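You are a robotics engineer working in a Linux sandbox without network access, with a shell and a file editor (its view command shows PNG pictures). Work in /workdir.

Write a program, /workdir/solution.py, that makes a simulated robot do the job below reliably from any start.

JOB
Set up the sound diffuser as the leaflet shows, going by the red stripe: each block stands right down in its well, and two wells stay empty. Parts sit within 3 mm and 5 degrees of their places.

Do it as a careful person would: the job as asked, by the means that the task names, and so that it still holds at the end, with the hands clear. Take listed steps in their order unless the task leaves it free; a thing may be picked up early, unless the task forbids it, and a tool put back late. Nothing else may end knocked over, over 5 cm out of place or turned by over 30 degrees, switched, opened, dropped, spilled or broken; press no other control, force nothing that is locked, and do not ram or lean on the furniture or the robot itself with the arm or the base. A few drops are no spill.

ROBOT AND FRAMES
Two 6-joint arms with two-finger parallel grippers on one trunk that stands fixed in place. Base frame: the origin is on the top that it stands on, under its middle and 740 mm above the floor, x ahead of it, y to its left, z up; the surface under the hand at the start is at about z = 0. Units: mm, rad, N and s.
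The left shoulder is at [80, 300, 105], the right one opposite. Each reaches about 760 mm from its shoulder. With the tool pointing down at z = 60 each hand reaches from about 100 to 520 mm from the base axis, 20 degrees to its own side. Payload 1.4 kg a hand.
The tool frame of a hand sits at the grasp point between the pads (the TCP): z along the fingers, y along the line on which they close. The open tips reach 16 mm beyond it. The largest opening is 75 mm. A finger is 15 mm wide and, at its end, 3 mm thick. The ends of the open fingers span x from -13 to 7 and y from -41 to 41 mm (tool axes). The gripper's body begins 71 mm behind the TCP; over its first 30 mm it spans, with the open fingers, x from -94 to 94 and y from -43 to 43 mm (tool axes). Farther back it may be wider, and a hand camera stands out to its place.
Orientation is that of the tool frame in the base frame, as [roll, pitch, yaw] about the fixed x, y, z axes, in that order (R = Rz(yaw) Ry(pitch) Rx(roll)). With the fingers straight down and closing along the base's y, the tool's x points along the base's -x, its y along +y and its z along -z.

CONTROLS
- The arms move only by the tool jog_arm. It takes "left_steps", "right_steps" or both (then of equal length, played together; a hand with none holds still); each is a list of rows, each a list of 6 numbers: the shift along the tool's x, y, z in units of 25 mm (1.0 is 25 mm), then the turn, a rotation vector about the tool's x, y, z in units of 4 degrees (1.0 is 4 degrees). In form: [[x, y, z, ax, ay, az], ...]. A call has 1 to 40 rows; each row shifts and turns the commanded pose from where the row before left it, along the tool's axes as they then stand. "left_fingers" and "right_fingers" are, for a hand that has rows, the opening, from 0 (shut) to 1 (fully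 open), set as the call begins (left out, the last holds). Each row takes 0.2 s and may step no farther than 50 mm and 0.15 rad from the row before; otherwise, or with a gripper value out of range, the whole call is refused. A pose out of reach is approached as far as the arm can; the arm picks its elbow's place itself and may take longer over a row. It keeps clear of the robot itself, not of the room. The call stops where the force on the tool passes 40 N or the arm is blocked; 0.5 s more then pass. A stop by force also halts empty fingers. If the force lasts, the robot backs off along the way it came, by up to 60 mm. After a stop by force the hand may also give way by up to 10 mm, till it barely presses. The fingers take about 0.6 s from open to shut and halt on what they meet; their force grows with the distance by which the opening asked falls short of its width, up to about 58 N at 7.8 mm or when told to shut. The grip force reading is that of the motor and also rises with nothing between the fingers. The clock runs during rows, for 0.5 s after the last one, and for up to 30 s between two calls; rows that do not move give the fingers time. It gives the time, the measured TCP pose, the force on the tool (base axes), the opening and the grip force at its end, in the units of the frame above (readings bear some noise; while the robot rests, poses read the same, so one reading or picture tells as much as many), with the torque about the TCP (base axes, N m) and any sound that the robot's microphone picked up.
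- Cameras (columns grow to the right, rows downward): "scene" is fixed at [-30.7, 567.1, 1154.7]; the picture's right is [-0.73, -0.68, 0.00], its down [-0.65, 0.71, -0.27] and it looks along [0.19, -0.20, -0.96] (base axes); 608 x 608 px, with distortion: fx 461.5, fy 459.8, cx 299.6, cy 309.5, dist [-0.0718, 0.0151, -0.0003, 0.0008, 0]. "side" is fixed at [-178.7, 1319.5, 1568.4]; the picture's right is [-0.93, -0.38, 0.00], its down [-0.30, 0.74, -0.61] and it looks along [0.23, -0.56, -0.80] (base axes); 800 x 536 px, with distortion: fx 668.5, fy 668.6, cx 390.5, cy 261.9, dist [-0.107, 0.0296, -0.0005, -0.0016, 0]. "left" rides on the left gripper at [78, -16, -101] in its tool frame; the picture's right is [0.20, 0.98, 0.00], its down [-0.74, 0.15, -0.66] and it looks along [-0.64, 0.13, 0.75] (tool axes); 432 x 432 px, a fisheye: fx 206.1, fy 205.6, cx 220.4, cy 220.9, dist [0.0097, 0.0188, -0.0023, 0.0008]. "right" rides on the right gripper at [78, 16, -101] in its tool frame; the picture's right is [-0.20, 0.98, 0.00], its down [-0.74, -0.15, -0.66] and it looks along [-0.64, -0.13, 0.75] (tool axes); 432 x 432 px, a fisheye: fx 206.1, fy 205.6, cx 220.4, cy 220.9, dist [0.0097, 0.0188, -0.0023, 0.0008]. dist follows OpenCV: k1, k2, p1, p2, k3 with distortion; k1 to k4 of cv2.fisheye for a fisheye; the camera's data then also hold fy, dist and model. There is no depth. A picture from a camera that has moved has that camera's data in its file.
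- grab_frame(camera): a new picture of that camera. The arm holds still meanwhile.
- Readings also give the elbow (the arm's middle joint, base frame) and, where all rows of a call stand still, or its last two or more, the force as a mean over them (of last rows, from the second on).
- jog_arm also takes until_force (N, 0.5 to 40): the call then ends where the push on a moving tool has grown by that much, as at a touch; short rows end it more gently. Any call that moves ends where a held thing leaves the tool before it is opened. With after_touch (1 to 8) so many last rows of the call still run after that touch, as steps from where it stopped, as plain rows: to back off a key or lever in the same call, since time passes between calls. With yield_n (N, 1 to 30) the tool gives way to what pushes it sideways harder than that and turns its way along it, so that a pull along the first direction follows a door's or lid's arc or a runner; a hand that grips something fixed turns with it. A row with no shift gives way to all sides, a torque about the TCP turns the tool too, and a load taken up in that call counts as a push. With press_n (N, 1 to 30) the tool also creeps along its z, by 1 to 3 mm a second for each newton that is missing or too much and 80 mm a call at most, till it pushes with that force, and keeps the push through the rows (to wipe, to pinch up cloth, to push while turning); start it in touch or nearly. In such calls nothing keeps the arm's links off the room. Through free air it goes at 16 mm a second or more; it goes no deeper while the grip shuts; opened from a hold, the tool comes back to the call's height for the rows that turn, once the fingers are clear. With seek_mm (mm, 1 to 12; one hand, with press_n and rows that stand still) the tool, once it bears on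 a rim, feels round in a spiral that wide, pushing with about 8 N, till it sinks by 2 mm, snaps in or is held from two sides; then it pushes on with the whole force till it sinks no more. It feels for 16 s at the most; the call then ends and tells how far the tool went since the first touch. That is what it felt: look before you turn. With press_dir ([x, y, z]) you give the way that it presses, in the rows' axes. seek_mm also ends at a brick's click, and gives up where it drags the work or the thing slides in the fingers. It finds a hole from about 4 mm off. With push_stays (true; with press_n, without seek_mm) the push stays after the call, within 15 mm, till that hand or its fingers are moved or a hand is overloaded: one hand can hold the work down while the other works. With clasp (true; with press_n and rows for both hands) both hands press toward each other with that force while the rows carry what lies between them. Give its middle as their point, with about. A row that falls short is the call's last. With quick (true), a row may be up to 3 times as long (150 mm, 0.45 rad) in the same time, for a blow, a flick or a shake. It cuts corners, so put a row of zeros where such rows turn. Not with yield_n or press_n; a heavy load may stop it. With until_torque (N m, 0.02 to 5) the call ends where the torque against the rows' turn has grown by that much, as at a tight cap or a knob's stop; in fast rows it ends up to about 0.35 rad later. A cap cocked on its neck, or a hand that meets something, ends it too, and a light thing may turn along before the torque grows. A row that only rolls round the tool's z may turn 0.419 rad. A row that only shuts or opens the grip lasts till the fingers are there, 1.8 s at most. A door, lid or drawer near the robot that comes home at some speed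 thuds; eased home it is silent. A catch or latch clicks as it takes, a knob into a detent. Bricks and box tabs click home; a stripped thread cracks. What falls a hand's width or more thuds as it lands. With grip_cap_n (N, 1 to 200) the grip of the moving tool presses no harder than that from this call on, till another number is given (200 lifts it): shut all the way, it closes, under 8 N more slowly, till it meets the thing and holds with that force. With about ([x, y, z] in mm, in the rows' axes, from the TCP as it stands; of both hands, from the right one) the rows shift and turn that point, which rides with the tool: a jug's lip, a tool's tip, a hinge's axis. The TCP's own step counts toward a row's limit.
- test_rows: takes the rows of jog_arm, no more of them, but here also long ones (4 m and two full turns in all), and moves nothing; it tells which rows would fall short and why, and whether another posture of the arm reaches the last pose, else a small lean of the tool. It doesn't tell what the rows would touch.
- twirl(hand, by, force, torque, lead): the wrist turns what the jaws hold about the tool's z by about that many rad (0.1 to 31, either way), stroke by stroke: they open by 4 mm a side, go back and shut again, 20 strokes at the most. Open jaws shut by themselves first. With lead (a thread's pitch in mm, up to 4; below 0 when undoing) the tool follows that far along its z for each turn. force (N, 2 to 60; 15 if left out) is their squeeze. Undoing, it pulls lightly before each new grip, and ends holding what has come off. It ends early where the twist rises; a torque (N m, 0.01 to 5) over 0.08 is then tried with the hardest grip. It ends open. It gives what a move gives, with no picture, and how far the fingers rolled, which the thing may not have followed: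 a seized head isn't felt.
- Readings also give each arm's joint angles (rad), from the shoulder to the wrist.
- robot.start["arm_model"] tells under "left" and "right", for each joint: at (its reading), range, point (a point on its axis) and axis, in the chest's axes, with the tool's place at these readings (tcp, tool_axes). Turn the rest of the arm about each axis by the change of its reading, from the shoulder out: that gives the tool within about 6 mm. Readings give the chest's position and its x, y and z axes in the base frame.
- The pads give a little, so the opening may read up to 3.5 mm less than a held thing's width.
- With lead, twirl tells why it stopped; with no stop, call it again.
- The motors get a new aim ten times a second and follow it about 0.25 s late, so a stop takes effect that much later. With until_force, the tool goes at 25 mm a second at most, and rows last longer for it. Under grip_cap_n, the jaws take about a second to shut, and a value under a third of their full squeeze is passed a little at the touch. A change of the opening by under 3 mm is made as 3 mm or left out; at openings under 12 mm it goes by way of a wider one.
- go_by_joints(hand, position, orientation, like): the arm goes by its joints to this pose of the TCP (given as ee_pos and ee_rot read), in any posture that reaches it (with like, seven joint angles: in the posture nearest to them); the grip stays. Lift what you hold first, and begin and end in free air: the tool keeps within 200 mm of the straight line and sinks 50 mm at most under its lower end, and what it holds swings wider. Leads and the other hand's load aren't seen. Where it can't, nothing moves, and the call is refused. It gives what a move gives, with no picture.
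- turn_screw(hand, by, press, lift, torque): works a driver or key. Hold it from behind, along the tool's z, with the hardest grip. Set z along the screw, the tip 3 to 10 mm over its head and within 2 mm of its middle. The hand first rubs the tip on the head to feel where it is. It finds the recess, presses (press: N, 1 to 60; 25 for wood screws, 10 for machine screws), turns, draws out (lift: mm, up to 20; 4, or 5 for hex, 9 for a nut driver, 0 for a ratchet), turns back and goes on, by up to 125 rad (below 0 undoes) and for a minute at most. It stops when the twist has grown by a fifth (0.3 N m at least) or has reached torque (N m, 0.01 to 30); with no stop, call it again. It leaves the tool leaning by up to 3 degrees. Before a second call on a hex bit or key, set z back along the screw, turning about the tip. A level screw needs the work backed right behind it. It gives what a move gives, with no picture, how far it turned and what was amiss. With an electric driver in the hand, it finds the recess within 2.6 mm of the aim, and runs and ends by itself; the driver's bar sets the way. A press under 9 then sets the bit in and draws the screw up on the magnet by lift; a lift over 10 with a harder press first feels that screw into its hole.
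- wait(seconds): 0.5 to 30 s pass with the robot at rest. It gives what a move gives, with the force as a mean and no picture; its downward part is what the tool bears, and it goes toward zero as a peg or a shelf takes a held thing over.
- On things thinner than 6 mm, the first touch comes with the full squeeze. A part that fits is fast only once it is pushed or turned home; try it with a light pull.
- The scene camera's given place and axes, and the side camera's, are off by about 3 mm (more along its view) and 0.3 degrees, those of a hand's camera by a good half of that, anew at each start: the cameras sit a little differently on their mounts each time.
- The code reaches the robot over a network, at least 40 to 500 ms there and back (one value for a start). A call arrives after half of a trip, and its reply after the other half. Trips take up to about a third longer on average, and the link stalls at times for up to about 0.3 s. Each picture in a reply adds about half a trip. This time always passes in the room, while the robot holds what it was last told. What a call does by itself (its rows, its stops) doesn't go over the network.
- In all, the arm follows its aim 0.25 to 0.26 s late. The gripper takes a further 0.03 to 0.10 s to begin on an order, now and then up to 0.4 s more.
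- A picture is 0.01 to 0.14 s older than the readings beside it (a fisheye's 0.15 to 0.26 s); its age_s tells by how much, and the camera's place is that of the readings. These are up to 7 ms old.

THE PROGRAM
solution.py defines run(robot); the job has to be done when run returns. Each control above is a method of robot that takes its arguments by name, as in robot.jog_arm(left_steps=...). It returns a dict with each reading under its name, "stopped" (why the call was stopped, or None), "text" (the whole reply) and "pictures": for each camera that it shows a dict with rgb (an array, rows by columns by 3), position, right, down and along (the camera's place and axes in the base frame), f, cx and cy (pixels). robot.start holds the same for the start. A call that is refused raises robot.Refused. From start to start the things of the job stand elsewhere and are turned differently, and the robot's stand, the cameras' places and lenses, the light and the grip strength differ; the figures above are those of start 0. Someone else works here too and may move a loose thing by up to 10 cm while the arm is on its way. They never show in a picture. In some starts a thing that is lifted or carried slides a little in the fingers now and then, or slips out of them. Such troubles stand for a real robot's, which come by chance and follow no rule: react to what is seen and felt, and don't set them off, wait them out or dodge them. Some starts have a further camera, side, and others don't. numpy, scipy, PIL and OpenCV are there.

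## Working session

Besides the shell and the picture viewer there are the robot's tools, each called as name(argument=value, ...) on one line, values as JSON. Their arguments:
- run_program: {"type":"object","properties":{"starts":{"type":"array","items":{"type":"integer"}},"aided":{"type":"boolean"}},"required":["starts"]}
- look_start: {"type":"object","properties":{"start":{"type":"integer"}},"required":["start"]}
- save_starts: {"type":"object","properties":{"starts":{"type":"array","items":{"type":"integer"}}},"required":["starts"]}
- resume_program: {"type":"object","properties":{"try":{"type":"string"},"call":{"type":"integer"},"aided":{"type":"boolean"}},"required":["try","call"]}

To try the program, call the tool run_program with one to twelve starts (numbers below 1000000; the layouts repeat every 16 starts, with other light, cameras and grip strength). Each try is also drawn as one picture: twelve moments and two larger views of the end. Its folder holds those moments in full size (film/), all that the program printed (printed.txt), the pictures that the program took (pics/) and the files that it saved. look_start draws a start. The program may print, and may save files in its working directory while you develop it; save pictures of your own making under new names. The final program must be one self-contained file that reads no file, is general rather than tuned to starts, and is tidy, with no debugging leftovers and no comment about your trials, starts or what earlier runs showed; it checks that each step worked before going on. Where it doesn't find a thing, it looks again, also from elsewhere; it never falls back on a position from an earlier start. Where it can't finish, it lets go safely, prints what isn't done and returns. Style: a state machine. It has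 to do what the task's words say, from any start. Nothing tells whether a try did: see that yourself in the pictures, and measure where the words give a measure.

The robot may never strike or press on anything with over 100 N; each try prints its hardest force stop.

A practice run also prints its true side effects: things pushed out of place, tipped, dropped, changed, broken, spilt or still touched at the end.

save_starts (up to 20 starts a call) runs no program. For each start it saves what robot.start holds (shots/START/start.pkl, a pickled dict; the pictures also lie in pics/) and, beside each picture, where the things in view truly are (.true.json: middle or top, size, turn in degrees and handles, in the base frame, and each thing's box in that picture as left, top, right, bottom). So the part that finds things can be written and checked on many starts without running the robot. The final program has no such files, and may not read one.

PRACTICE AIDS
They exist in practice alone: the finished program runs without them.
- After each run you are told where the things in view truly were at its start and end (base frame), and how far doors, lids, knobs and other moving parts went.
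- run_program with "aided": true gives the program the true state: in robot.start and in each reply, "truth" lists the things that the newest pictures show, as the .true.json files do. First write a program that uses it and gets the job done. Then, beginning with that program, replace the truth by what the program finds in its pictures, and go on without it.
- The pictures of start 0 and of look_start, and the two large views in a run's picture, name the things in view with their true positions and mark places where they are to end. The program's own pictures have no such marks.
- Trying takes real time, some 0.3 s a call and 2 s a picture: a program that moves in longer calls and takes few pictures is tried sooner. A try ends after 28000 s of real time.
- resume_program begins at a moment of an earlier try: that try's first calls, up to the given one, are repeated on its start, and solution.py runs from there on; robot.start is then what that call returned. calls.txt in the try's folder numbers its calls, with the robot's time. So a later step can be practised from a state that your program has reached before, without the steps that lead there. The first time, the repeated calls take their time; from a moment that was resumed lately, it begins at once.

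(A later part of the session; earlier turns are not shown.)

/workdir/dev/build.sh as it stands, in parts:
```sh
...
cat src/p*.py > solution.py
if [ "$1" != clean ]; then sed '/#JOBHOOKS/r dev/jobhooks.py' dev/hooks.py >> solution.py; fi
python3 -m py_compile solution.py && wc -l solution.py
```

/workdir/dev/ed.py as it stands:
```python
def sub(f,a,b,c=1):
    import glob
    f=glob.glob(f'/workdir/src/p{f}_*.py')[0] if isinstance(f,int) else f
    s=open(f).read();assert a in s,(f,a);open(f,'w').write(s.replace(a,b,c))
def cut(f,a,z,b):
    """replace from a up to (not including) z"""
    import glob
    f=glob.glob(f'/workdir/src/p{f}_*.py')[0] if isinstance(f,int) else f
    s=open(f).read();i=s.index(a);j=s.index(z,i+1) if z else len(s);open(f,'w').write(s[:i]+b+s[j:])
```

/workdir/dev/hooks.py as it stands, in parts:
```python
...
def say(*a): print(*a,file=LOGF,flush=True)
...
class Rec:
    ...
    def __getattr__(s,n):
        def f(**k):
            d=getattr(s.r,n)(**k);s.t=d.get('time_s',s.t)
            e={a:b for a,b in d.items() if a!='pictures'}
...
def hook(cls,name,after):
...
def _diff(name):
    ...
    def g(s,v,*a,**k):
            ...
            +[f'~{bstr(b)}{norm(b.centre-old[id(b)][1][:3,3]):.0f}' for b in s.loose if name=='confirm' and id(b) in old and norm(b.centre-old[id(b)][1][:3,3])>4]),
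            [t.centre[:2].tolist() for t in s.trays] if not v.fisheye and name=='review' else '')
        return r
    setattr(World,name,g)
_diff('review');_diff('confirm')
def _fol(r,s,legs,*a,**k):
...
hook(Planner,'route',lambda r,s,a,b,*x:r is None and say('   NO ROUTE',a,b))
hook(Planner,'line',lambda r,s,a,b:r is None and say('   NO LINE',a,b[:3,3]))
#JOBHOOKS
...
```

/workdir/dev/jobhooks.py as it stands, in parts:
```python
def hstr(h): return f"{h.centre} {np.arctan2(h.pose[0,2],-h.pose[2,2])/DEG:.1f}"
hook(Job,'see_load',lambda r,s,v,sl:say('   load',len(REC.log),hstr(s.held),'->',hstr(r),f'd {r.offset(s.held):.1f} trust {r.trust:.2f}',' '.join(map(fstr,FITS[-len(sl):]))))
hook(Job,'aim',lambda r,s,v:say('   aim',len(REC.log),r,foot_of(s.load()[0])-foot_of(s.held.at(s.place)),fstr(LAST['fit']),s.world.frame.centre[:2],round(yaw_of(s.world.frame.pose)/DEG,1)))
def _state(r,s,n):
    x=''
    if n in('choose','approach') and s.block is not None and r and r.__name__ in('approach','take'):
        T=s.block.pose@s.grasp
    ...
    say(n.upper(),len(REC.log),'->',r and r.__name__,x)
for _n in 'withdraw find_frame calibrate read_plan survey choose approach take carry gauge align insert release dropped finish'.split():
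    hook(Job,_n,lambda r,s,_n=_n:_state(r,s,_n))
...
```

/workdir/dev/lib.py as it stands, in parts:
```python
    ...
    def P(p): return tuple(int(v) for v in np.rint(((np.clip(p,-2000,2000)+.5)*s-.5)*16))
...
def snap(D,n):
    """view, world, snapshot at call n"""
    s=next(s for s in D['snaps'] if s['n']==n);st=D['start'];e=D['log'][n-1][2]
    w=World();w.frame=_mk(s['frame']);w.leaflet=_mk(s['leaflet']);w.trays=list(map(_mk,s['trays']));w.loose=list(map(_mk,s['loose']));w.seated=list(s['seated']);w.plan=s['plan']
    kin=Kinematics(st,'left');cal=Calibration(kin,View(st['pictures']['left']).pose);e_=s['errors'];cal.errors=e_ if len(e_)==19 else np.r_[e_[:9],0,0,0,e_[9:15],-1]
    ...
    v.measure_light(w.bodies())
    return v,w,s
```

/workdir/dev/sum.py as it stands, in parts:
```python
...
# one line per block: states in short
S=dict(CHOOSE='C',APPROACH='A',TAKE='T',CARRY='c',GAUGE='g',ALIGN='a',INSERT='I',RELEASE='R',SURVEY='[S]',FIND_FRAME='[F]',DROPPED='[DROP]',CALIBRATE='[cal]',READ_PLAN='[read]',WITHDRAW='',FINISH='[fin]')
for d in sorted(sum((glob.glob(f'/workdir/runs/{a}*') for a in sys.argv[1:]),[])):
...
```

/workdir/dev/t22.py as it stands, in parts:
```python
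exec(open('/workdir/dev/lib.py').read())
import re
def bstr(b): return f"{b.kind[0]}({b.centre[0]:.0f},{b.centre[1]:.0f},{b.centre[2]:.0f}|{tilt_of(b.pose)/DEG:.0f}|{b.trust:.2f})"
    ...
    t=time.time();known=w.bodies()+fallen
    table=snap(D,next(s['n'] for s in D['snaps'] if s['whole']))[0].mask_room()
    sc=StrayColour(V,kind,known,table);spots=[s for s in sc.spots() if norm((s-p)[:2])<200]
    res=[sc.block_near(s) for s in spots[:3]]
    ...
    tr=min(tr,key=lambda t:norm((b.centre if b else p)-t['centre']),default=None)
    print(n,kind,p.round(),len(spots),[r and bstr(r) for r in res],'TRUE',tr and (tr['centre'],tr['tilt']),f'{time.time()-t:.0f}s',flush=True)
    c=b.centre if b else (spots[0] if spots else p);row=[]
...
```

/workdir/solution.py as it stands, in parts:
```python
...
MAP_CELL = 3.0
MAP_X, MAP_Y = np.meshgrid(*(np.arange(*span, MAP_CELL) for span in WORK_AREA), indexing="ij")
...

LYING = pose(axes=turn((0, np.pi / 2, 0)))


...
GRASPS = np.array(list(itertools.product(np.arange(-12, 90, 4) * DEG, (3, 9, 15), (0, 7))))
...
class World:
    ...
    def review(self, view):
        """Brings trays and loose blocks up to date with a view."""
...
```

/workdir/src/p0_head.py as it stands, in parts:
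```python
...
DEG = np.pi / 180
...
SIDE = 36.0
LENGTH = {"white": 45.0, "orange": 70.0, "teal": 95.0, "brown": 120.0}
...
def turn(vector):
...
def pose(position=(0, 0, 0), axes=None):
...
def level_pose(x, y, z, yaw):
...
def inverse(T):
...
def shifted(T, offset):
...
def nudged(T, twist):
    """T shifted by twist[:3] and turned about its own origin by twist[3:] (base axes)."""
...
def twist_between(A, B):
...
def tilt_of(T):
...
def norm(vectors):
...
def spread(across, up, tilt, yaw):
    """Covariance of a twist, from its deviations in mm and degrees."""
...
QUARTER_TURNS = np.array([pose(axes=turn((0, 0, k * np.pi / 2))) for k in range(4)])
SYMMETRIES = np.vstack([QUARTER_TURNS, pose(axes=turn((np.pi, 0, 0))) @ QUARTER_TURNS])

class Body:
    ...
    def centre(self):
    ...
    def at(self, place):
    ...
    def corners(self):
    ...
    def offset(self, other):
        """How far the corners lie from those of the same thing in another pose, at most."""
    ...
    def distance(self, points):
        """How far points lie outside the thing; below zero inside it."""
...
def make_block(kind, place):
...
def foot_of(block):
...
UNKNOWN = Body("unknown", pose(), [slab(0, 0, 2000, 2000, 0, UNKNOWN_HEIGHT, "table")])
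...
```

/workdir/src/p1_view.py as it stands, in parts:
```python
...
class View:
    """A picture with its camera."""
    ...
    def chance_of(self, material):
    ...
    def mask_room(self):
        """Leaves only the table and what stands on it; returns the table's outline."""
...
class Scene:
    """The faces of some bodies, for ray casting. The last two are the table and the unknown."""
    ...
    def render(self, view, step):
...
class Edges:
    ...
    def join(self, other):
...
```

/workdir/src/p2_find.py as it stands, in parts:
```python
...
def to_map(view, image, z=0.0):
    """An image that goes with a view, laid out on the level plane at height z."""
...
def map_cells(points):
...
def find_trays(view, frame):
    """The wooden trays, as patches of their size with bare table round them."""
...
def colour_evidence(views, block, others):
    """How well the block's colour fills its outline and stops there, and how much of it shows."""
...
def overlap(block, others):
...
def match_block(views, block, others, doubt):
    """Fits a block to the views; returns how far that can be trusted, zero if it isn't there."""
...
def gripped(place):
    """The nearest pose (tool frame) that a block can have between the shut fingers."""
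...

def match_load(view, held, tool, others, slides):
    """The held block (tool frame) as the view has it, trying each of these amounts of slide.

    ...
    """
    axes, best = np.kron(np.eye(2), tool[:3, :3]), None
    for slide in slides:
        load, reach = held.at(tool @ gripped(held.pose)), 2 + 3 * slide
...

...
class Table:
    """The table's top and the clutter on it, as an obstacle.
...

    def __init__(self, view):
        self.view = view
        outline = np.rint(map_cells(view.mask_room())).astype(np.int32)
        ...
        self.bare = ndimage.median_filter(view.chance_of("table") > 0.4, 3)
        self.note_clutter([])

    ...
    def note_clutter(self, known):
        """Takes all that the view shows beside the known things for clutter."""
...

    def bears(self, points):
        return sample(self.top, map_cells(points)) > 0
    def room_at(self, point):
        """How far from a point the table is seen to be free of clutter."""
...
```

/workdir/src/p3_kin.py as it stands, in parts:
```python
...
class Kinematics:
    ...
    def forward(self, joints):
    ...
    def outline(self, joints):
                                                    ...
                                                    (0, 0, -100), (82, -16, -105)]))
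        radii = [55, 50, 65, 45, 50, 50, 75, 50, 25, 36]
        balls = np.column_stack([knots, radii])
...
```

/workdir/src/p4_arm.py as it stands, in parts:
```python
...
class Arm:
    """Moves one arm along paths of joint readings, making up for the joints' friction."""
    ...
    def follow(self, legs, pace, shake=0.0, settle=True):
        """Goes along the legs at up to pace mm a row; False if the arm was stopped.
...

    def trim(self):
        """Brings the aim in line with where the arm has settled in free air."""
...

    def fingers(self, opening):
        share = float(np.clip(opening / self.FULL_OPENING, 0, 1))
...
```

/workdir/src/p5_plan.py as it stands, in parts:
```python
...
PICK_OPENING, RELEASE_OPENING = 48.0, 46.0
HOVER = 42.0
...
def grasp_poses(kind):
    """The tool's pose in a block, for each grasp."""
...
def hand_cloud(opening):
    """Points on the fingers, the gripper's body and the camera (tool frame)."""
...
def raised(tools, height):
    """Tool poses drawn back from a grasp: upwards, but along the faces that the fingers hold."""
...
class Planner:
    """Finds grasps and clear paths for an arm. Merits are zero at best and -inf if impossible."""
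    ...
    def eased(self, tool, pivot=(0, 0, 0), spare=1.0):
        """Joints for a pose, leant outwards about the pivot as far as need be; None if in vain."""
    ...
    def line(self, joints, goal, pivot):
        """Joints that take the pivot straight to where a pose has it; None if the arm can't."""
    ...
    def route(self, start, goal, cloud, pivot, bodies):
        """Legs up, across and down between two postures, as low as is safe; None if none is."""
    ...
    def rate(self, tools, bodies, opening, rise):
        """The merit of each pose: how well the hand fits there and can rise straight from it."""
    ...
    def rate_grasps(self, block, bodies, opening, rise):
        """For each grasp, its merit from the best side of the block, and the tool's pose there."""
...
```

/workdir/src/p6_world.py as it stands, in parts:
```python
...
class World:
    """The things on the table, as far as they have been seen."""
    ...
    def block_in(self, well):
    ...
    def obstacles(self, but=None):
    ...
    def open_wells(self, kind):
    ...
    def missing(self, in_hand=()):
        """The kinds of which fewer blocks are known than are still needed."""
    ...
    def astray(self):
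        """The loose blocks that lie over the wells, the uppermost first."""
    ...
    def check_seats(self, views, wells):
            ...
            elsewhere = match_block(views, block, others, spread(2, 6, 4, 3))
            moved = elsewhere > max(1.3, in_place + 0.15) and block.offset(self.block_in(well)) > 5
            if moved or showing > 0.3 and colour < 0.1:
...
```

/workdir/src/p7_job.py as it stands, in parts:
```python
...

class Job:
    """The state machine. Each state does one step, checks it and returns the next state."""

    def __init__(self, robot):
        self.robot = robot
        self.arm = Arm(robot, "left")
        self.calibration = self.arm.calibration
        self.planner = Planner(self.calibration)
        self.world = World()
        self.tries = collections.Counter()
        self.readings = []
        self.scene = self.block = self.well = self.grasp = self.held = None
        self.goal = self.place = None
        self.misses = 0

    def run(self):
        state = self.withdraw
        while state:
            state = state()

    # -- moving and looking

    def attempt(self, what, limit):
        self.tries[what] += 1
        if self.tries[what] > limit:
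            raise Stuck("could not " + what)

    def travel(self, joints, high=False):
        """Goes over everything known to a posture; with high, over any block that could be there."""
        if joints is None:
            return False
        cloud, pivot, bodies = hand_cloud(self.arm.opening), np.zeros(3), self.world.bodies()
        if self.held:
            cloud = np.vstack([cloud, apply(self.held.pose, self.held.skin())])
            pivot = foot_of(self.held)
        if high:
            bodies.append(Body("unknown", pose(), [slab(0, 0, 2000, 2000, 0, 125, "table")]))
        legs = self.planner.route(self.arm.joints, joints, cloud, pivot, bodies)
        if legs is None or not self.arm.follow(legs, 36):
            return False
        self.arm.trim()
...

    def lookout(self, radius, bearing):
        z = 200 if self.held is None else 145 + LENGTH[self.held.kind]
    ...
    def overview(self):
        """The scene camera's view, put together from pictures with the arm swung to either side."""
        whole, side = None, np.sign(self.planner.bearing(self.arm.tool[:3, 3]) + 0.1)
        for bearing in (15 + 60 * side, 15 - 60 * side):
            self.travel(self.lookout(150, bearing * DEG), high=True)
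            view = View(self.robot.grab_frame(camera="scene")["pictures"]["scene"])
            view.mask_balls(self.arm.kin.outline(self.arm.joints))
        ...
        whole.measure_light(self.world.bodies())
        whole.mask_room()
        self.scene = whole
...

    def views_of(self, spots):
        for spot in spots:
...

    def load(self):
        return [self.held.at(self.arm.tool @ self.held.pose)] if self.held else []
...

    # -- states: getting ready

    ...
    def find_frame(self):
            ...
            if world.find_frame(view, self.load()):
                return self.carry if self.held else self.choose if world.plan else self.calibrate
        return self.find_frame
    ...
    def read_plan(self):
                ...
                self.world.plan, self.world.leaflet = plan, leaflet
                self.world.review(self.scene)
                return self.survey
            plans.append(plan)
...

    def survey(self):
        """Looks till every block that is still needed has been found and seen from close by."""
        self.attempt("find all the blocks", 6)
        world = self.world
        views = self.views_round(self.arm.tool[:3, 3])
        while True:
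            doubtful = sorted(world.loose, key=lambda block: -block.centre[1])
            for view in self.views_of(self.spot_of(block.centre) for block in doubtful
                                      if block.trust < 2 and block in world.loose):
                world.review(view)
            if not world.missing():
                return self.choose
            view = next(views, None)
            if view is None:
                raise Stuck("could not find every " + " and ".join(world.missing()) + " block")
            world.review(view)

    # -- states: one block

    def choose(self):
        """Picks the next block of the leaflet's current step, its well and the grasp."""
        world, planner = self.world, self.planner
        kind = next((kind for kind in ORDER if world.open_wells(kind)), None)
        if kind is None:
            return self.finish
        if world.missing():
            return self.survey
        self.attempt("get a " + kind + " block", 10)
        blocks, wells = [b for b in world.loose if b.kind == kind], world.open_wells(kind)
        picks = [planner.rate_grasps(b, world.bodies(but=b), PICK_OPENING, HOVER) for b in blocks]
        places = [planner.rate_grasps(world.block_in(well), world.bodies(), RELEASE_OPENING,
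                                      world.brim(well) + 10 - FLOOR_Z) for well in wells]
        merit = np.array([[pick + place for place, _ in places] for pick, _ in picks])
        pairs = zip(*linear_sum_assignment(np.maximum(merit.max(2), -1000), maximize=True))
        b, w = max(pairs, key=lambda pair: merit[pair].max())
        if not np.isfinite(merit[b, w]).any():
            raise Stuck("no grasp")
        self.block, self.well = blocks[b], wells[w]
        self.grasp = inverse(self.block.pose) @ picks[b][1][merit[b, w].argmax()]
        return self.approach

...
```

```bash
cd /workdir && python3 - <<'E'
exec(open('/workdir/dev/ed.py').read())
s=open('src/p5_plan.py').read()
s+='''
    def rate_wells(self, world, wells, but=None):
        """The merit of each grasp at each of these wells."""
        return np.array([self.rate_grasps(world.block_in(well), world.bodies(but), RELEASE_OPENING,
                                          world.rise(well))[0] for well in wells])

    def rate_pick(self, world, block):
        return self.rate_grasps(block, world.obstacles(but=block), PICK_OPENING, HOVER)

    def parking_places(self, world, kind):
        """Blocks that stand or lie, turned this way and that, on the freest spots of the table."""
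        bearings = np.repeat(np.arange(-90, 131, 8) * DEG, 4)
        spots = self.kin.base + np.resize((210, 260, 310, 360), (len(bearings), 1)) * np.transpose(
            [np.cos(bearings), np.sin(bearings), 0 * bearings])
        room = np.min([np.minimum(world.table.room_at(spots), 110)]
                      + [body.distance(spots) for body in world.bodies()], 0)
        room -= 0.05 * np.abs(norm(spots - self.kin.base) - 260)
        places, half = [], LENGTH[kind] / 2
        for _ in range(2):
            k = room.argmax()
            for yaw in bearings[k] + np.arange(0, 180, 30) * DEG:
                if room[k] > SIDE + 10 and yaw < bearings[k] + 80 * DEG:
                    places.append(level_pose(*spots[k, :2], half, yaw))
                if room[k] > half + 20:
                    places.append(level_pose(*spots[k, :2], SIDE / 2, yaw) @ LYING)
            room[norm(spots - spots[k]) < 120] = 0
        return [make_block(kind, place) for place in places]

    def detours(self, world, block):
        """Places where a block can be set down and taken again in another way.

        Returns these, the merit of the best way on from each, and that of each grasp.
        """
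        places = self.parking_places(world, block.kind)
        worth = self.rate_wells(world, world.open_wells(block.kind), but=block).max(0)
        merits = np.reshape([self.rate_pick(world, place)[0] for place in places], (-1, len(worth)))
        for _ in range(3):
            onward = (merits + worth).max(1) - 10
            worth = np.vstack([worth, merits + onward[:, None]]).max(0)
        return places, onward, worth
'''
open('src/p5_plan.py','w').write(s)
sub(0,"SYMMETRIES = ","LYING = pose(axes=turn((0, np.pi / 2, 0)))\nSYMMETRIES = ")
cut(7,"class Job:","    def lookout(",'''class Job:
    """The state machine. Each state does one step, checks it and returns the next state."""

    def __init__(self, robot):
        self.robot = robot
        self.arm = Arm(robot, "left")
        self.calibration = self.arm.calibration
        self.planner = Planner(self.calibration)
        self.world = World()
        self.tries = collections.Counter()
        self.readings = []  # of the leaflet
        self.lost = []  # points where something has gone amiss
        self.examined = []  # blocks that have just been seen from several sides
        self.block = self.grasp = None  # the block to be taken, and the tool's pose in it
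        self.held = None  # the block in the tool's frame
        self.well = None  # where it is to go; None to set it down on the table
        self.place = self.seat = None  # its pose there, in the base frame and in the diffuser's
        self.misses = 0

    def run(self):
        state = self.withdraw
        while state:
            try:
                state = state()
            except Stuck as trouble:
                print("Stopped:", trouble)
                state = self.give_up

    # -- moving and looking

    def attempt(self, what, limit):
        key = what, len(self.world.seated)
        self.tries[key] += 1
        if self.tries[key] > limit:
            raise Stuck("could not " + what)

    def load(self):
        return [self.held.at(self.arm.tool @ self.held.pose)] if self.held else []

    def holding(self):
        return SIDE - 6 < self.arm.opening < SIDE + 3

    def pivot(self):
        return foot_of(self.held) if self.held else np.zeros(3)

    def travel(self, joints, high=False):
        """Goes over all that is known to a posture; with high, over any block that may be there."""
        if joints is None:
            return False
        world, cloud = self.world, hand_cloud(self.arm.opening)
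        if self.held:
            cloud = np.vstack([cloud, self.held.skin()])
        wary = high or world.missing(self.load())
        bodies = world.bodies() + [UNKNOWN if wary else world.table]
        legs = self.planner.route(self.arm.joints, joints, cloud, self.pivot(), bodies)
        if legs is None or not self.arm.follow(legs, 36):
            return False
        return self.arm.trim()

    def slide(self, goal, pace=12, free=True):
        """Goes straight to a pose, downwards in stages; returns by how much it fell short."""
        path = self.planner.line(self.arm.joints, goal, self.pivot())
        if path is None:
            return np.inf
        stages = int(max(0, (self.arm.tool - goal)[2, 3]) / 38) + 1
        marks = np.unique(np.linspace(0, len(path) - 1, stages + 1).round().astype(int))
        for first, last in zip(marks, marks[1:]):
            went = self.arm.follow([path[first:last + 1]], pace, 1.2, settle=last == marks[-1])
            if not went or self.arm.short_of(path[last]) > 10:
                break
        short = self.arm.short_of(path[-1])
        if free and short < 6:
            self.arm.trim()
        return short

''')
cut(7,'''        whole.mask_room()''','''    def views_of''','''        self.world.table = Table(whole, self.world.bodies())
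        return whole

''')
sub(2,"    def __init__(self, view):\n        self.view = view","    def __init__(self, view, known):\n        self.view = view")
sub(2,"self.note_clutter([])","self.note_clutter(known)")
s=open('src/p7_job.py').read();i=s.rindex("    def load(self)");j=s.index("    # -- states: getting");open('src/p7_job.py','w').write(s[:i]+'''    def suspects(self):
        """Points where a missing block may be, from ever wider views."""
        while self.lost:
            yield self.lost.pop()
        for view in itertools.chain([self.world.table.view], self.views_of(SEARCH_SPOTS)):
            for kind in self.world.missing():
                yield from self.world.stray([view], kind).spots()[:2]

'''+s[j:])
sub(7,"return self.carry if self.held else self.choose if world.plan else self.calibrate","return self.carry if self.held else self.search if world.plan else self.calibrate")
sub(7,"                self.world.review(self.scene)\n","")
cut(7,"    def survey(",None,'''    def survey(self):
        """Finds the trays and the blocks, and looks at each block from close by."""
        world = self.world
        world.trays = find_trays(world.table.view, world.frame)
        world.take_stock(world.table.view)
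        blocks = sorted(world.loose, key=lambda block: -block.centre[1])
        for view in self.views_of(self.spot_of(block.centre) for block in blocks
                                  if not block.seen_close and block in world.loose):
            world.take_stock(view)
        world.table.note_clutter(world.bodies())
        return self.search if world.missing() else self.choose

    def search(self):
        """Looks from several sides where something has gone amiss, then wherever a block may be."""
        self.attempt("find the next block", 10)
        world, tried = self.world, []
        self.overview()
        for point in self.suspects():
            if any(norm((point - other)[:2]) < 70 for other in tried):
                continue
            tried.append(point)
            views = list(self.views_about(point, CLOSE_UP_POSES))
            if world.frame.distance(point * (1, 1, 0)) < 30:
                views = [view for view in views if world.track_frame(view) is not None]
                if not views:
                    self.lost.append(point)
                    return self.find_frame
                world.check_seats(views, world.seated)
            if views:
                self.examined += world.examine(views, point)
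            if not world.missing():
                break
        world.table.note_clutter(world.bodies())
        return self.choose

    # -- states: taking a block

    def wanted(self):
        """The blocks of which one has to be taken next."""
        world = self.world
        return world.astray()[:1] or [block for block in world.loose if block.kind == world.due()]

    def choose(self):
        """Picks the next block of the leaflet's current step, its well and the grasp."""
        world, blocks = self.world, self.wanted()
        if world.due() is None:
            return self.inspect
        if not blocks:
            self.attempt(f"find another {world.due()} block", 1)
            return self.search
        self.attempt(f"set the next {world.due()} block", 20)
        if blocks[0].kind != world.due() or len(world.astray()) > 1:
            return self.rearrange
        wells = world.open_wells(world.due())
        picks, tools = zip(*(self.planner.rate_pick(world, block) for block in blocks))
        places = self.planner.rate_wells(world, wells, but=blocks[0] if len(blocks) == 1 else None)
        merit = np.array(picks)[:, None] + places
        pairs = zip(*linear_sum_assignment(np.maximum(merit.max(2), -100), maximize=True))
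        b, w = max(pairs, key=lambda pair: merit[pair].max())
        if not np.isfinite(merit[b, w]).any():
            return self.rearrange
        self.block, self.well = blocks[b], wells[w]
        self.grasp = inverse(self.block.pose) @ tools[b][merit[b, w].argmax()]
        return self.approach

    def rearrange(self):
        """Picks a block to set down on the table: a wanted one, else one that is in its way."""
        world, blocks = self.world, self.wanted()
        skin = np.vstack([block.skin() for block in blocks])
        gaps = {block: block.distance(skin).min() for block in world.loose if block not in blocks}
        for block in blocks + sorted((b for b in gaps if gaps[b] < 90), key=gaps.get):
            merit, tools = self.planner.rate_pick(world, block)
            if np.isfinite(merit).any():
                merit += np.maximum(self.planner.detours(world, block)[2], -1000)
                self.block, self.well = block, None
                self.grasp = inverse(block.pose) @ tools[merit.argmax()]
                return self.approach
        raise Stuck(f"the hand can't get at the next {blocks[0].kind} block")

    def approach(self):
        """Goes over the block and makes sure that it is where it is thought to be."""
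        world, block = self.world, self.block
        planned = block.pose @ self.grasp
        self.arm.fingers(PICK_OPENING)
        if not self.travel(self.planner.eased(raised(planned, HOVER))):
            return self.missed
        count = len(world.loose)
        blocks = [b for b in world.near(block.centre, 130) if b is block or b not in self.examined]
        fitting, _ = world.confirm([self.look()], blocks)
        if len(world.loose) < count or block not in fitting + self.examined:
            return self.missed
        change = twist_between(planned, block.pose @ self.grasp)
        return self.take if norm(change[:3]) < 7 and norm(change[3:]) < 6 * DEG else self.choose

    def take(self):
        goal = self.block.pose @ self.grasp
        if self.slide(raised(goal, HOVER - 5)) < 5 and self.slide(goal) < 5:
            self.arm.fingers(0)
            if self.holding():
                self.world.loose.remove(self.block)
                sides = inverse(self.arm.tool) @ self.block.pose @ SYMMETRIES
                self.held = self.block.at(gripped(max(sides, key=lambda T: 3 * T[1, 1] - T[2, 2])))
                self.misses, self.examined = 0, []
                return self.carry
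            self.arm.fingers(PICK_OPENING)
        self.slide(raised(goal, HOVER))
        return self.missed

    def missed(self):
        self.planner.failures.append(self.block.pose @ self.grasp)
        self.lost.append(self.block.centre)
        return self.search

    def dropped(self):
        self.lost.append(self.load()[0].centre)
        self.held = None
        self.arm.fingers(PICK_OPENING)
        return self.search

    # -- states: setting a block down

    def target(self, height):
        """The tool's pose with the held block this high over its place."""
        return shifted(self.place @ inverse(self.held.pose), (0, 0, height))

    def bring(self, height):
        arrived = self.travel(self.planner.eased(self.target(height), self.pivot()))
        if not self.holding():
            return self.dropped
        if not arrived:
            self.planner.failures.append(self.target(0))
        return self.gauge if arrived else self.carry

    def carry(self):
        """Brings the block over its well, or over another one that suits the way it is held."""
        self.attempt("set the held block down", 30)
        world = self.world
        if self.well and self.misses < len(FEELING_STEPS):
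            for well in [self.well] + world.open_wells(self.held.kind):
                places = world.block_in(well).pose @ SYMMETRIES
                merit = self.planner.rate(places @ inverse(self.held.pose), world.bodies(),
                                          RELEASE_OPENING, world.rise(well))
                if np.isfinite(merit).any():
                    self.place = places[merit.argmax()] @ pose(FEELING_STEPS[self.misses])
                    self.well, self.seat = well, inverse(world.frame.pose) @ self.place
                    return self.bring(world.rise(well))
        return self.park

    def park(self):
        """Brings the block over a free spot of the table, from where it can be taken better."""
        blocks, onward, _ = self.planner.detours(self.world, self.held)
        places = np.reshape([block.pose @ SYMMETRIES for block in blocks], (-1, 4, 4))
        merit = self.planner.rate(places @ inverse(self.held.pose), self.world.obstacles(),
                                  RELEASE_OPENING, HOVER)
        if not np.isfinite(merit).any():
            raise Stuck("there is no room to set a block down")
        merit += np.repeat(np.maximum(onward, -1000), len(SYMMETRIES))
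        self.well, self.place = None, places[merit.argmax()]
        return self.bring(25)

    def aim(self, view):
        """Takes the block's place from where this view has the frame; False if that has gone."""
        frame = self.world.track_frame(view, self.load())
        if frame is not None:
            self.place = frame @ self.seat
        return frame is not None

    def gauge(self):
        """Sees how the block sits in the fingers. Two views have to agree on any slide."""
        opinions, start = [self.held], self.arm.tool
        for step in GAUGE_STEPS:
            view = self.look()
            if not self.holding():
                return self.dropped
            seen = match_load(view, self.held, self.arm.tool, self.world.bodies())
            if self.well and not self.aim(view):
                return self.find_frame
            if min(seen.offset(other) for other in opinions) < 3:
                break
            opinions.append(seen)
            self.slide(shifted(start, step))
        self.held = seen
        if len(opinions) == 1:
            return self.align if self.well else self.set_down
        self.misses = min(self.misses, 1)
        return self.carry

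    def align(self):
        """Steers the block down between its neighbours till it hangs just over its well."""
        for tolerance in np.arange(1.0, 3.5, 0.3):
            off = foot_of(self.load()[0]) - foot_of(self.held.at(self.place))
            if norm(off[:2]) < tolerance and off[2] < ABOVE_RIM + 5:
                return self.insert
            short = self.slide(self.target(off[2] if norm(off[:2]) > 3 else ABOVE_RIM))
            if not self.holding():
                return self.dropped
            if short > 6 or not self.aim(self.look()):
                break
        self.misses += 1
        return self.carry

    def insert(self):
        short = self.slide(self.target(-1.5), pace=5, free=False)
        if not self.holding():
            return self.dropped
        self.misses += 1
        return self.release if short < 6 + self.misses / 2 else self.carry

    def let_go(self):
        self.arm.fingers(RELEASE_OPENING)
        above, self.held = self.target(30), None
        self.slide(above, pace=16)

    def release(self):
        """Lets go in the well and sees that the block stays right down in it."""
        self.let_go()
        world, view = self.world, self.look()
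        world.seated.append(self.well)
        if world.track_frame(view) is not None:
            world.check_seats([view], [self.well])
        if self.well in world.seated:
            return self.choose
        self.lost.append(self.place[:3, 3])
        return self.search

    def set_down(self):
        short = self.slide(self.target(-2), pace=6, free=False)
        if not self.holding():
            return self.dropped
        if short > 12:
            self.planner.failures.append(self.target(0))
            return self.carry
        self.world.loose.append(self.held.at(self.place))
        self.let_go()
        if self.world.confirm([self.look()], self.world.loose[-1:])[0]:
            return self.choose
        self.lost.append(self.place[:3, 3])
        return self.search

    # -- states: the end

    def inspect(self):
        """Looks over the whole diffuser from several sides."""
        self.attempt("check the finished diffuser", 3)
        world = self.world
        views = [view for view in self.views_about(world.frame.centre, CLOSE_UP_POSES)
                 if world.track_frame(view) is not None]
        if not views:
            return self.find_frame
        world.check_seats(views, world.seated)
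        if world.due() is None:
            return self.finish
        self.lost.append(world.frame.centre)
        return self.search

    def give_up(self):
        """Puts a held block back where it came from or, failing that, down where it is."""
        if self.held:
            self.place = self.block.pose @ self.grasp @ self.held.pose
            if not self.travel(self.planner.eased(self.target(25), self.pivot())):
                load = self.load()[0]
                self.place = shifted(load.pose, (0, 0, -load.corners()[:, 2].min()))
            self.slide(self.target(0), pace=6, free=False)
            self.place = self.load()[0].pose
            self.let_go()
        return self.finish

    def finish(self):
        """Takes the hand clear and says how the job stands."""
        world = self.world
        self.travel(self.lookout(200, 80 * DEG), high=True)
        if not world.plan:
            print("Not done: no block has been set.")
        for row, col in sorted(set(world.plan) - set(world.seated)):
            print(f"Not done: the {world.plan[row, col]} block in row {row + 1} from the stripe,",
                  f"well {col + 1} from the left.")
        if world.plan and world.due() is None:
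            print(f"Done: all {len(world.seated)} blocks stand in their wells.")


def run(robot):
    Job(robot).run()
''')
sub(2,"def match_load(view, held, tool, others, slides):","def match_load(view, held, tool, others):")
sub(2,"as the view has it, trying each of these amounts of slide.","as the view has it, allowing for ever wider slides.")
sub(2,"for slide in slides:","for slide in (0.8, 4, 12):")
cut(4,"    def trim(self):","    def fingers",'''    def short_of(self, joints):
        return norm((self.kin.forward(joints) - self.kin.forward(self.joints))[:3, 3])

    def trim(self):
        """Brings the aim in line with where the arm has settled; False if something holds it."""
        error = twist_between(self.aim, self.kin.forward(self.joints))
        free = norm(error[:3]) < 15
        self.aim = nudged(self.aim, free * error * np.repeat((0.4, 0.2), 3))
        return free

''')
# dev hooks
sub('dev/hooks.py',"_diff('review');_diff('confirm')","_diff('take_stock');_diff('confirm');_diff('examine')")
sub('dev/hooks.py',"if not v.fisheye and name=='review' else ''","if name=='take_stock' and not v.fisheye else 'doubt '+' '.join(map(bstr,r[1])) if name=='confirm' and r[1] else ''")
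sub('dev/hooks.py',"lambda r,s,a,b:r is None and say('   NO LINE'","lambda r,s,a,b,p:r is None and say('   NO LINE'")
sub('dev/hooks.py',"            d=getattr(s.r,n)(**k);s.t","            try: d=getattr(s.r,n)(**k)\n            except s.Refused as e: say('   !! REFUSED',e);raise\n            s.t")
sub('dev/jobhooks.py',"hook(Job,'see_load',lambda r,s,v,sl:say('   load',len(REC.log),hstr(s.held),'->',hstr(r),f'd {r.offset(s.held):.1f} trust {r.trust:.2f}',' '.join(map(fstr,FITS[-len(sl):]))))","hook(None,'match_load',lambda r,v,h,*a:say('   load',len(REC.log),hstr(h),'->',hstr(r),f'd {r.offset(h):.1f} trust {r.trust:.2f}',' '.join(map(fstr,FITS[-3:]))))\nhook(Stuck,'__init__',lambda r,s,m:say('Stuck:',m))\nhook(World,'check_seats',lambda r,s,v,w:say('   seats',len(REC.log),len(v),len(s.seated)))")
sub('dev/jobhooks.py',"survey choose approach take carry gauge align insert release dropped finish","survey search choose rearrange approach take missed dropped carry park gauge align insert release set_down inspect give_up finish")
sub('dev/jobhooks.py',"if n in('choose','approach')","if n=='park' and s.held: x=bstr(s.held.at(s.place))+f' lean {tilt_of(s.target(0))/DEG:.0f}'\n    if n in('choose','approach','rearrange')")
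sub('dev/lib.py',"w.plan=s['plan']","w.plan=s['plan'] or {}")
sub('dev/lib.py',"    return v,w,s\n","""    if s['whole']: w.table=Table(v,w.bodies())
    else:
        k=[x['n'] for x in D['snaps'] if x['whole'] and x['n']<n]
        if k:
            if ('tab',k[-1]) not in D: D['tab',k[-1]]=snap(D,k[-1])[1].table
            w.table=D['tab',k[-1]]
    return v,w,s
""")
sub('dev/t22.py',"    table=snap(D,next(s['n'] for s in D['snaps'] if s['whole']))[0].mask_room()\n","    table=w.table\n")
sub('dev/sum.py',"SURVEY='[S]'","SURVEY='',SEARCH='[S]',REARRANGE='X',PARK='p',SET_DOWN='D',MISSED='[M]'")
E
dev/build.sh; grep -h "^   move" runs/018_start{6,7,8,9,11,12}/log.txt | awk '{print $2}' | head -0; for r in 6 7 8 9 11 12; do grep -h "^   move" runs/018_start$r/log.txt | sed -n '2,3p' | cut -c1-110; done
```

```text
2179 solution.py
   move 2 t 15.5 [111.6 493.7 200. ] err [-0.   0.6 -0.   0.1  0.1 -0.1] F [0.4, -1.1, -0.8] w 75.0 
   move 3 t 18.5 [111.5 493.7 199. ] err [-0.1  0.6 -1.  -0.   0.1  0.1] F [0.1, -0.9, -0.8] w 75.0 
   move 2 t 15.4 [111.6 493.3 200.1] err [-0.1  0.1  0.1  0.   0.1 -0.2] F [1.0, -0.7, -0.5] w 74.9 
   move 3 t 18.6 [111.8 492.8 200. ] err [ 0.1 -0.4 -0.  -0.1 -0.1 -0.2] F [0.6, -0.1, -0.2] w 74.9 
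   move 2 t 15.7 [111.8 492.6 200.5] err [-0.1 -0.6  0.5 -0.1  0.1 -0.1] F [-0.2, 0.0, -0.5] w 74.9 
   move 3 t 19.0 [111.4 492.4 200.3] err [-0.5 -0.8  0.3 -0.3  0.2 -0.1] F [-0.6, -1.8, -0.7] w 74.9 
   move 2 t 15.6 [111.5 492.2 200.2] err [-0.3 -1.   0.2  0.   0.  -0.2] F [0.6, -1.0, 0.3] w 75.1 
   move 3 t 18.8 [111.1 494.3 199.7] err [-0.7  1.1 -0.3 -0.   0.2  0. ] F [0.3, -0.2, -0.1] w 75.1 
   move 2 t 15.4 [111.1 493.7 200.7] err [-0.8  0.5  0.7  0.1  0.2 -0. ] F [-0.5, 1.1, 0.2] w 74.9 
   move 3 t 18.6 [111.6 492.9 199.6] err [-0.3 -0.3 -0.4  0.   0.1  0.1] F [1.3, -0.2, 0.5] w 74.9 
   move 2 t 15.4 [111.4 493.  200.3] err [-0.3 -0.3  0.3  0.1  0.2  0.1] F [-1.5, 0.5, 0.0] w 75.0 
   move 3 t 18.4 [111.9 492.6 200.3] err [ 0.2 -0.7  0.3  0.1  0.1 -0.1] F [-1.9, -0.8, -0.2] w 75.0 
```

```bash
cd /workdir && python3 - <<'E'
exec(open('/workdir/dev/ed.py').read())
sub(4,'''        free = norm(error[:3]) < 15
        self.aim = nudged(self.aim, free * error * np.repeat((0.4, 0.2), 3))
        return free
''','''        size = norm(error[:3])
        self.aim = nudged(self.aim, error * np.repeat((0.4, 0.2), 3) / max(1, size / 6))
        return size < 15
''')
E
cat > dev/t23.py <<'E'
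exec(open('/workdir/dev/lib.py').read())
# false alarms of check_seats and of approach confirm
for run in sys.argv[1:]:
    D=load(run);out=[];ap=[]
    for sn in D['snaps']:
        if 'release' in sn['by']:
            v,w,s=snap(D,sn['n'])
            if s['well'] not in w.seated: w.seated.append(s['well'])
            if w.track_frame(v) is None: out.append('NT');continue
            b=w.block_in(s['well']);o=w.bodies(but=s['well'])
            c,sh=colour_evidence([v],b,o);t=match_block([v],b,o,spread(2,6,4,3))
            n=list(w.seated);w.check_seats([v],w.seated if len(n)>15 else [s['well']])
            out.append(f"{b.kind[0]}{c:.1f}/{t:.1f}/{b.offset(w.block_in(s['well'])):.0f}"+(f'ALARM{sn["n"]}{set(n)-set(w.seated)}' if len(w.seated)<len(n) else ''))
        if 'approach' in sn['by']:
            v,w,s=snap(D,sn['n']);b=min(w.loose,key=lambda b:norm(b.centre-s['block'].centre));n=len(w.loose)
            f,d=w.confirm([v],w.near(b.centre,130))
            ap.append(f"{b.trust:.1f}" if b in f else f"NO{sn['n']}");ap[-1]+='?'*len(d)+'-'*(n-len(w.loose))
    print(run,' '.join(out),'\n   ',' '.join(ap),flush=True)
E
python3 dev/t23.py 018_start{6,7,8} > /tmp/a 2>&1 & python3 dev/t23.py 018_start{9,11,12}; wait; cat /tmp/a
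cat > dev/t24.py <<'E'
exec(open('/workdir/dev/lib.py').read())
ims=[]
for run in sys.argv[1:]:
    D=load(run);n=next(s['n'] for s in D['snaps'] if 'approach' in s['by']);v,w,s=snap(D,n)
    T=w.table;T.note_clutter(w.bodies());P=Planner(s['cal'])
    im=to_map(T.view,T.view.rgb)[...,::-1].astype(np.uint8).copy()
    im[(T.free_room*T.top)==0]//=2;im[T.hand_room==0,2]=255
    pl=P.parking_places(w,'brown')
    for b in pl: cv2.circle(im,tuple(map_cells(b.centre).astype(int).tolist()),20 if tilt_of(b.pose)>1 else 8,(255,0,0),1)
    ims.append(cv2.resize(im[::-1,::-1],None,fx=.75,fy=.75,interpolation=cv2.INTER_AREA))
cv2.imwrite('/workdir/v/a.png',np.vstack([np.hstack(ims[i:i+3]) for i in range(0,len(ims),3)]))
E
python3 dev/t24.py 018_start{6,7,8,9,11,12} 019_start{13,14,15,16,17,18}
```

```text
018_start9 w0.6/1.4/3 w0.8/1.8/3 w0.7/1.3/3 w0.8/1.8/3 w0.7/1.5/2 o0.9/1.8/1 o0.7/1.4/4 o0.8/1.6/1 o0.8/1.6/2 t0.8/1.2/9 t0.8/1.7/3 t0.9/1.5/2 t0.7/1.5/1 b0.8/1.6/2 b0.8/1.7/3 b0.9/1.7/1 
    1.9 1.8 1.9 1.9 1.9 1.8 1.8 1.9 1.8 1.8 1.7 1.7 1.7 1.8 1.8 1.7 1.8
018_start11 w0.7/1.3/2 w0.8/1.8/3 w0.8/1.8/3 w0.7/1.5/3 w0.5/0.0/3 o0.9/1.7/2 o0.7/1.6/5ALARM164{(1, 0)} o0.9/1.7/1 o0.8/1.6/3 t0.8/1.7/3 t0.8/1.3/5 t0.9/1.5/1 t0.6/1.3/3 b0.8/1.7/2 b0.9/1.7/2 b0.8/1.7/2 b0.9/1.8/2 b0.9/1.7/2 
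    1.6 1.8 1.7 1.7 1.7 1.7 1.6 1.8 1.6 1.7 1.7 1.7 1.7 1.8 1.6 1.7 1.8 1.8
018_start12 w0.7/0.0/2 w0.6/1.2/1 w0.4/1.2/2 w0.8/1.8/2 w0.9/1.8/5 o0.9/1.7/1 o0.7/1.4/3 o0.8/1.4/5 o0.8/1.5/2 t0.7/1.2/9 t0.8/1.6/1 t0.9/1.6/2 t0.7/1.5/2 b0.7/1.5/4 b0.8/1.6/1 b0.5/1.4/2 b0.8/1.8/1 b0.9/1.7/2 
    1.6 1.9 1.9 1.7 1.7 1.8 1.8 1.8 1.7 1.8 1.5 1.8 1.6 1.6 1.5 1.8 1.7 1.9 1.8
018_start6 w0.8/1.8/3 w0.8/1.7/2 w0.6/1.4/2 w0.7/1.7/4 w0.6/1.5/5 o0.9/1.7/2 o0.7/1.4/3 o0.8/1.8/2 o0.8/1.6/2 t0.8/1.4/4 t0.8/1.7/1 t0.9/1.6/1 t0.6/1.4/1 b0.8/1.7/4 b0.9/1.7/1 b0.9/1.8/1 b0.8/1.7/1 b0.9/1.8/1 
    1.9 1.3 1.8 1.9 1.7 1.7 1.5 1.7 1.7 1.8 1.8 1.7 1.9 1.8 1.8 1.8 1.8 1.8
018_start7 w0.7/1.4/2 w0.8/1.8/3 w0.7/1.7/2 w0.5/1.1/2 w0.8/1.8/4 o0.7/1.4/3 o0.9/1.7/2 o0.9/1.5/4 o0.8/1.6/2 t0.8/1.4/4 t0.8/1.7/3 t0.9/1.7/2 t0.7/1.5/2 b0.8/1.7/2 b0.9/1.7/3 b0.9/1.8/1 b0.8/1.7/1 b0.9/1.7/1 
    1.9 1.8? 1.9 1.7 1.9 NO151? NO157? 1.7 1.9 1.7 1.8 1.8 1.6 1.8 1.8 1.8 1.9 1.7 1.8
018_start8 w0.9/1.8/2 w0.8/1.7/6ALARM75{(2, 4)} w0.7/1.4/2 w0.7/1.5/3 w0.7/1.3/2 o0.9/1.9/2 o0.8/1.6/3 o0.8/1.5/4 o0.8/1.6/3 t0.8/1.8/1 t0.8/1.4/5 t0.9/1.5/1 t0.7/1.4/1 b0.8/1.6/4 b0.9/1.8/2 b0.7/1.6/2 b0.9/1.8/2 
    1.6 1.7 1.8 1.3 1.5 1.6 1.5 1.9 1.6 1.8 1.6 1.6 1.7 1.8 1.8 1.7 1.7
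```

View /workdir/v/a.png

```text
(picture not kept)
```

```bash
cd /workdir && python3 - <<'E'
exec(open('/workdir/dev/ed.py').read())
cut(2,"    def __init__(self, view, known):\n        self.view = view","    def bears(",'''    def __init__(self, view, close_views, known):
        self.view = view
        outline = np.rint(map_cells(view.mask_room())).astype(np.int32)
        self.top = cv2.fillConvexPoly(np.zeros(MAP_X.shape, np.uint8), outline, 1)
        self.bare = np.any([to_map(v, ndimage.median_filter(v.chance_of("table"), 3)) > 0.4
                            for v in [view] + close_views], 0)
        self.note_clutter(known)

    def note_clutter(self, known):
        """Takes all for clutter that is neither bare table nor one of the known things."""
        scene = Scene(known)
        explained = to_map(self.view, scene.owner[scene.render(self.view, 1)] >= 0) > 0.5
        clutter = ~(self.bare | ndimage.binary_dilation(explained, iterations=3))
        bulky = ndimage.binary_opening(clutter & (to_map(self.view, self.view.usable) > 0.5),
                                       iterations=3)
        self.free_room, self.hand_room = (
            np.float32(MAP_CELL * ndimage.distance_transform_edt(~m)) for m in (clutter, bulky))

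''')
sub(7,"        whole, side = None, np.sign","        whole, close_views = None, []\n        side = np.sign")
sub(7,'''            view = View(self.robot.grab_frame(camera="scene")''','''            if self.calibration.sightings:
                close_views.append(self.look())
            view = View(self.robot.grab_frame(camera="scene")''')
sub(7,"Table(whole, self.world.bodies())","Table(whole, close_views, self.world.bodies())")
sub(6,"block.offset(self.block_in(well)) > 5","block.offset(self.block_in(well)) > 6")
sub(3,"radii = [55, 50, 65, 45, 50, 50, 75, 50, 25, 36]","radii = [55, 50, 65, 45, 55, 60, 85, 60, 25, 45]")
sub('dev/lib.py',"Table(v,w.bodies())","Table(v,[],w.bodies())")
E
cat > dev/t25.py <<'E'
exec(open('/workdir/dev/lib.py').read())
# regrasp sequences for fallen blocks
def bstr(b): return f"{b.kind[0]}({b.centre[0]:.0f},{b.centre[1]:.0f},{b.centre[2]:.0f}|{np.arctan2(*b.pose[1::-1,2])/DEG%180:.0f},{tilt_of(b.pose)/DEG:.0f})"
D=load('018_start11');rng=np.random.default_rng(int(sys.argv[1]))
ns=[s['n'] for s in D['snaps'] if 'approach' in s['by']]
for n in ns[int(sys.argv[1])%2::2]:
    v,w,s=snap(D,n);P=Planner(s['cal'])
    if n in ns[:2]: w.table.note_clutter(snap(D,ns[0])[1].bodies())
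    old=min(w.loose,key=lambda b:norm(b.centre-s['block'].centre));w.loose.remove(old);L=LENGTH[old.kind]
    for rep in range(2):
        for _ in range(200):
            a=rng.uniform(0,6.28);c=old.centre[:2]+np.r_[np.cos(a),np.sin(a)]*(L/2+rng.uniform(0,20))
            b=make_block(old.kind,level_pose(*c,24,a+rng.normal(0,.2))@LYING)
            if overlap(b,w.bodies())==0: break
        out=bstr(b);t=time.time()
        for step in range(4):
            pick,T=P.rate_pick(w,b)
            if not np.isfinite(pick).any(): out+=' NOPICK';break
            m=pick+P.rate_wells(w,w.open_wells(b.kind)).max(0)
            if np.isfinite(m).any(): out+=f' direct {(GRASPS[m.argmax()]/(DEG,1,1)).round()} {m.max():.0f}';break
            pl,on,worth=P.detours(w,b);m=pick+np.maximum(worth,-1000);g=m.argmax()
            places=np.reshape([x.pose@SYMMETRIES for x in pl],(-1,4,4))
            mm=P.rate(places@grasp_poses(b.kind)[g],w.obstacles(),RELEASE_OPENING,HOVER)+np.repeat(np.maximum(on,-1000),8)
            b=b.at(places[mm.argmax()]);out+=f' {(GRASPS[g]/(DEG,1,1)).round()} {pick[g]:.0f}/{m.max():.0f} > {bstr(b)}'
        print(out,f'{time.time()-t:.0f}s',flush=True)
E
python3 dev/t25.py 0 > /tmp/a 2>&1 & python3 dev/t25.py 1; wait; cat /tmp/a
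```

```text
w(142,88,24|8,90) direct [44.  3.  7.] -24 1s
w(211,82,24|166,90) direct [52.  3.  7.] -35 1s
w(162,-102,24|160,90) direct [44.  3.  7.] -31 1s
w(155,-136,24|48,90) NOPICK 0s
o(140,427,24|12,90) [-50.  18. -19.] -24/-52 > o(17,505,35|0,0) direct [ 8. 15.  0.] -0 5s
o(181,486,24|92,90) direct [65. 30. 19.] -34 1s
o(134,633,24|178,90) direct [48. 15.  7.] -14 1s
o(204,592,24|119,90) direct [70. 18.  7.] -25 1s
t(314,-44,24|40,90) direct [45. 18.  7.] -21 1s
t(299,-115,24|132,90) NOPICK 0s
t(317,472,24|171,90) [72. 15.  7.] -9/-34 > t(35,659,48|0,0) direct [28.  3.  7.] -7 4s
t(205,498,24|155,90) direct [50. 18. 13.] -32 1s
b(312,10,24|148,90) [85. 60. 13.] -16/-58 > b(17,505,18|42,90) direct [55. 30.  7.] -21 4s
b(328,88,24|15,90) direct [45. 30. 13.] -25 1s
b(207,649,24|140,90) direct [52.  3.  7.] -53 1s
b(209,552,24|31,90) [-45.  60.  -7.] -12/-37 > b(17,505,60|0,0) direct [24.  9.  0.] -5 4s
b(215,613,24|65,90) [-45.  60.  -7.] -12/-38 > b(17,505,60|0,0) direct [16.  9.  0.] -7 3s
b(203,614,24|61,90) [-45.  60.  -7.] -12/-38 > b(17,505,60|0,0) direct [16.  9.  0.] -7 3s
w(155,480,24|30,90) NOPICK 0s
w(199,485,24|114,90) [88. 15.  7.] -28/-76 > w(35,659,18|34,90) direct [52.  3.  7.] -25 6s
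w(161,550,24|33,90) [-40.  18. -13.] -14/-38 > w(17,505,22|0,0) direct [0. 3. 0.] -3 5s
w(172,542,24|66,90) [-55.  18. -13.] -15/-59 > w(17,505,18|42,90) direct [52.  3.  7.] -23 5s
w(180,-209,24|84,90) [-40.  30.  -7.] -27/-56 > w(17,505,22|0,0) direct [0. 3. 0.] -3 4s
w(146,-173,24|4,90) [52.  9.  0.] -27/-46 > w(35,659,22|0,0) direct [0. 3. 0.] -3 4s
o(156,741,24|146,90) [90. 18.  7.] -9/-50 > o(17,505,18|42,90) direct [50. 18.  7.] -17 5s
o(150,681,24|37,90) NOPICK 0s
o(189,77,24|94,90) [-50.  18. -19.] -36/-67 > o(17,505,35|0,0) direct [ 8. 15.  0.] -2 4s
o(166,57,24|126,90) [-50.  18. -13.] -10/-34 > o(17,505,35|0,0) direct [ 8. 15.  0.] -2 4s
t(271,-192,24|99,90) direct [-40.  30.  -7.] -59 1s
t(213,-113,24|165,90) [-85.  60. -13.] -14/-55 > t(17,505,18|42,90) direct [55. 18.  7.] -20 4s
t(138,-69,24|26,90) [-65.  18.  -7.] -11/-42 > t(17,505,48|0,0) direct [ 8. 15.  0.] -11 3s
t(206,19,24|79,90) [76.  3.  0.] -29/-60 > t(35,659,48|0,0) direct [ 8. 15.  0.] -11 3s
b(311,582,24|46,90) [90. 18. 13.] -10/-52 > b(17,505,18|42,90) direct [55. 30.  7.] -21 4s
b(333,535,24|9,90) direct [-45.  18.  -7.] -25 1s
b(261,-80,24|95,90) [-40.  60. -13.] -15/-42 > b(17,505,60|0,0) direct [24. 15.  0.] -6 4s
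b(273,-76,24|90,90) [-40.  60.  -7.] -12/-37 > b(17,505,60|0,0) direct [24. 15.  0.] -6 4s
```

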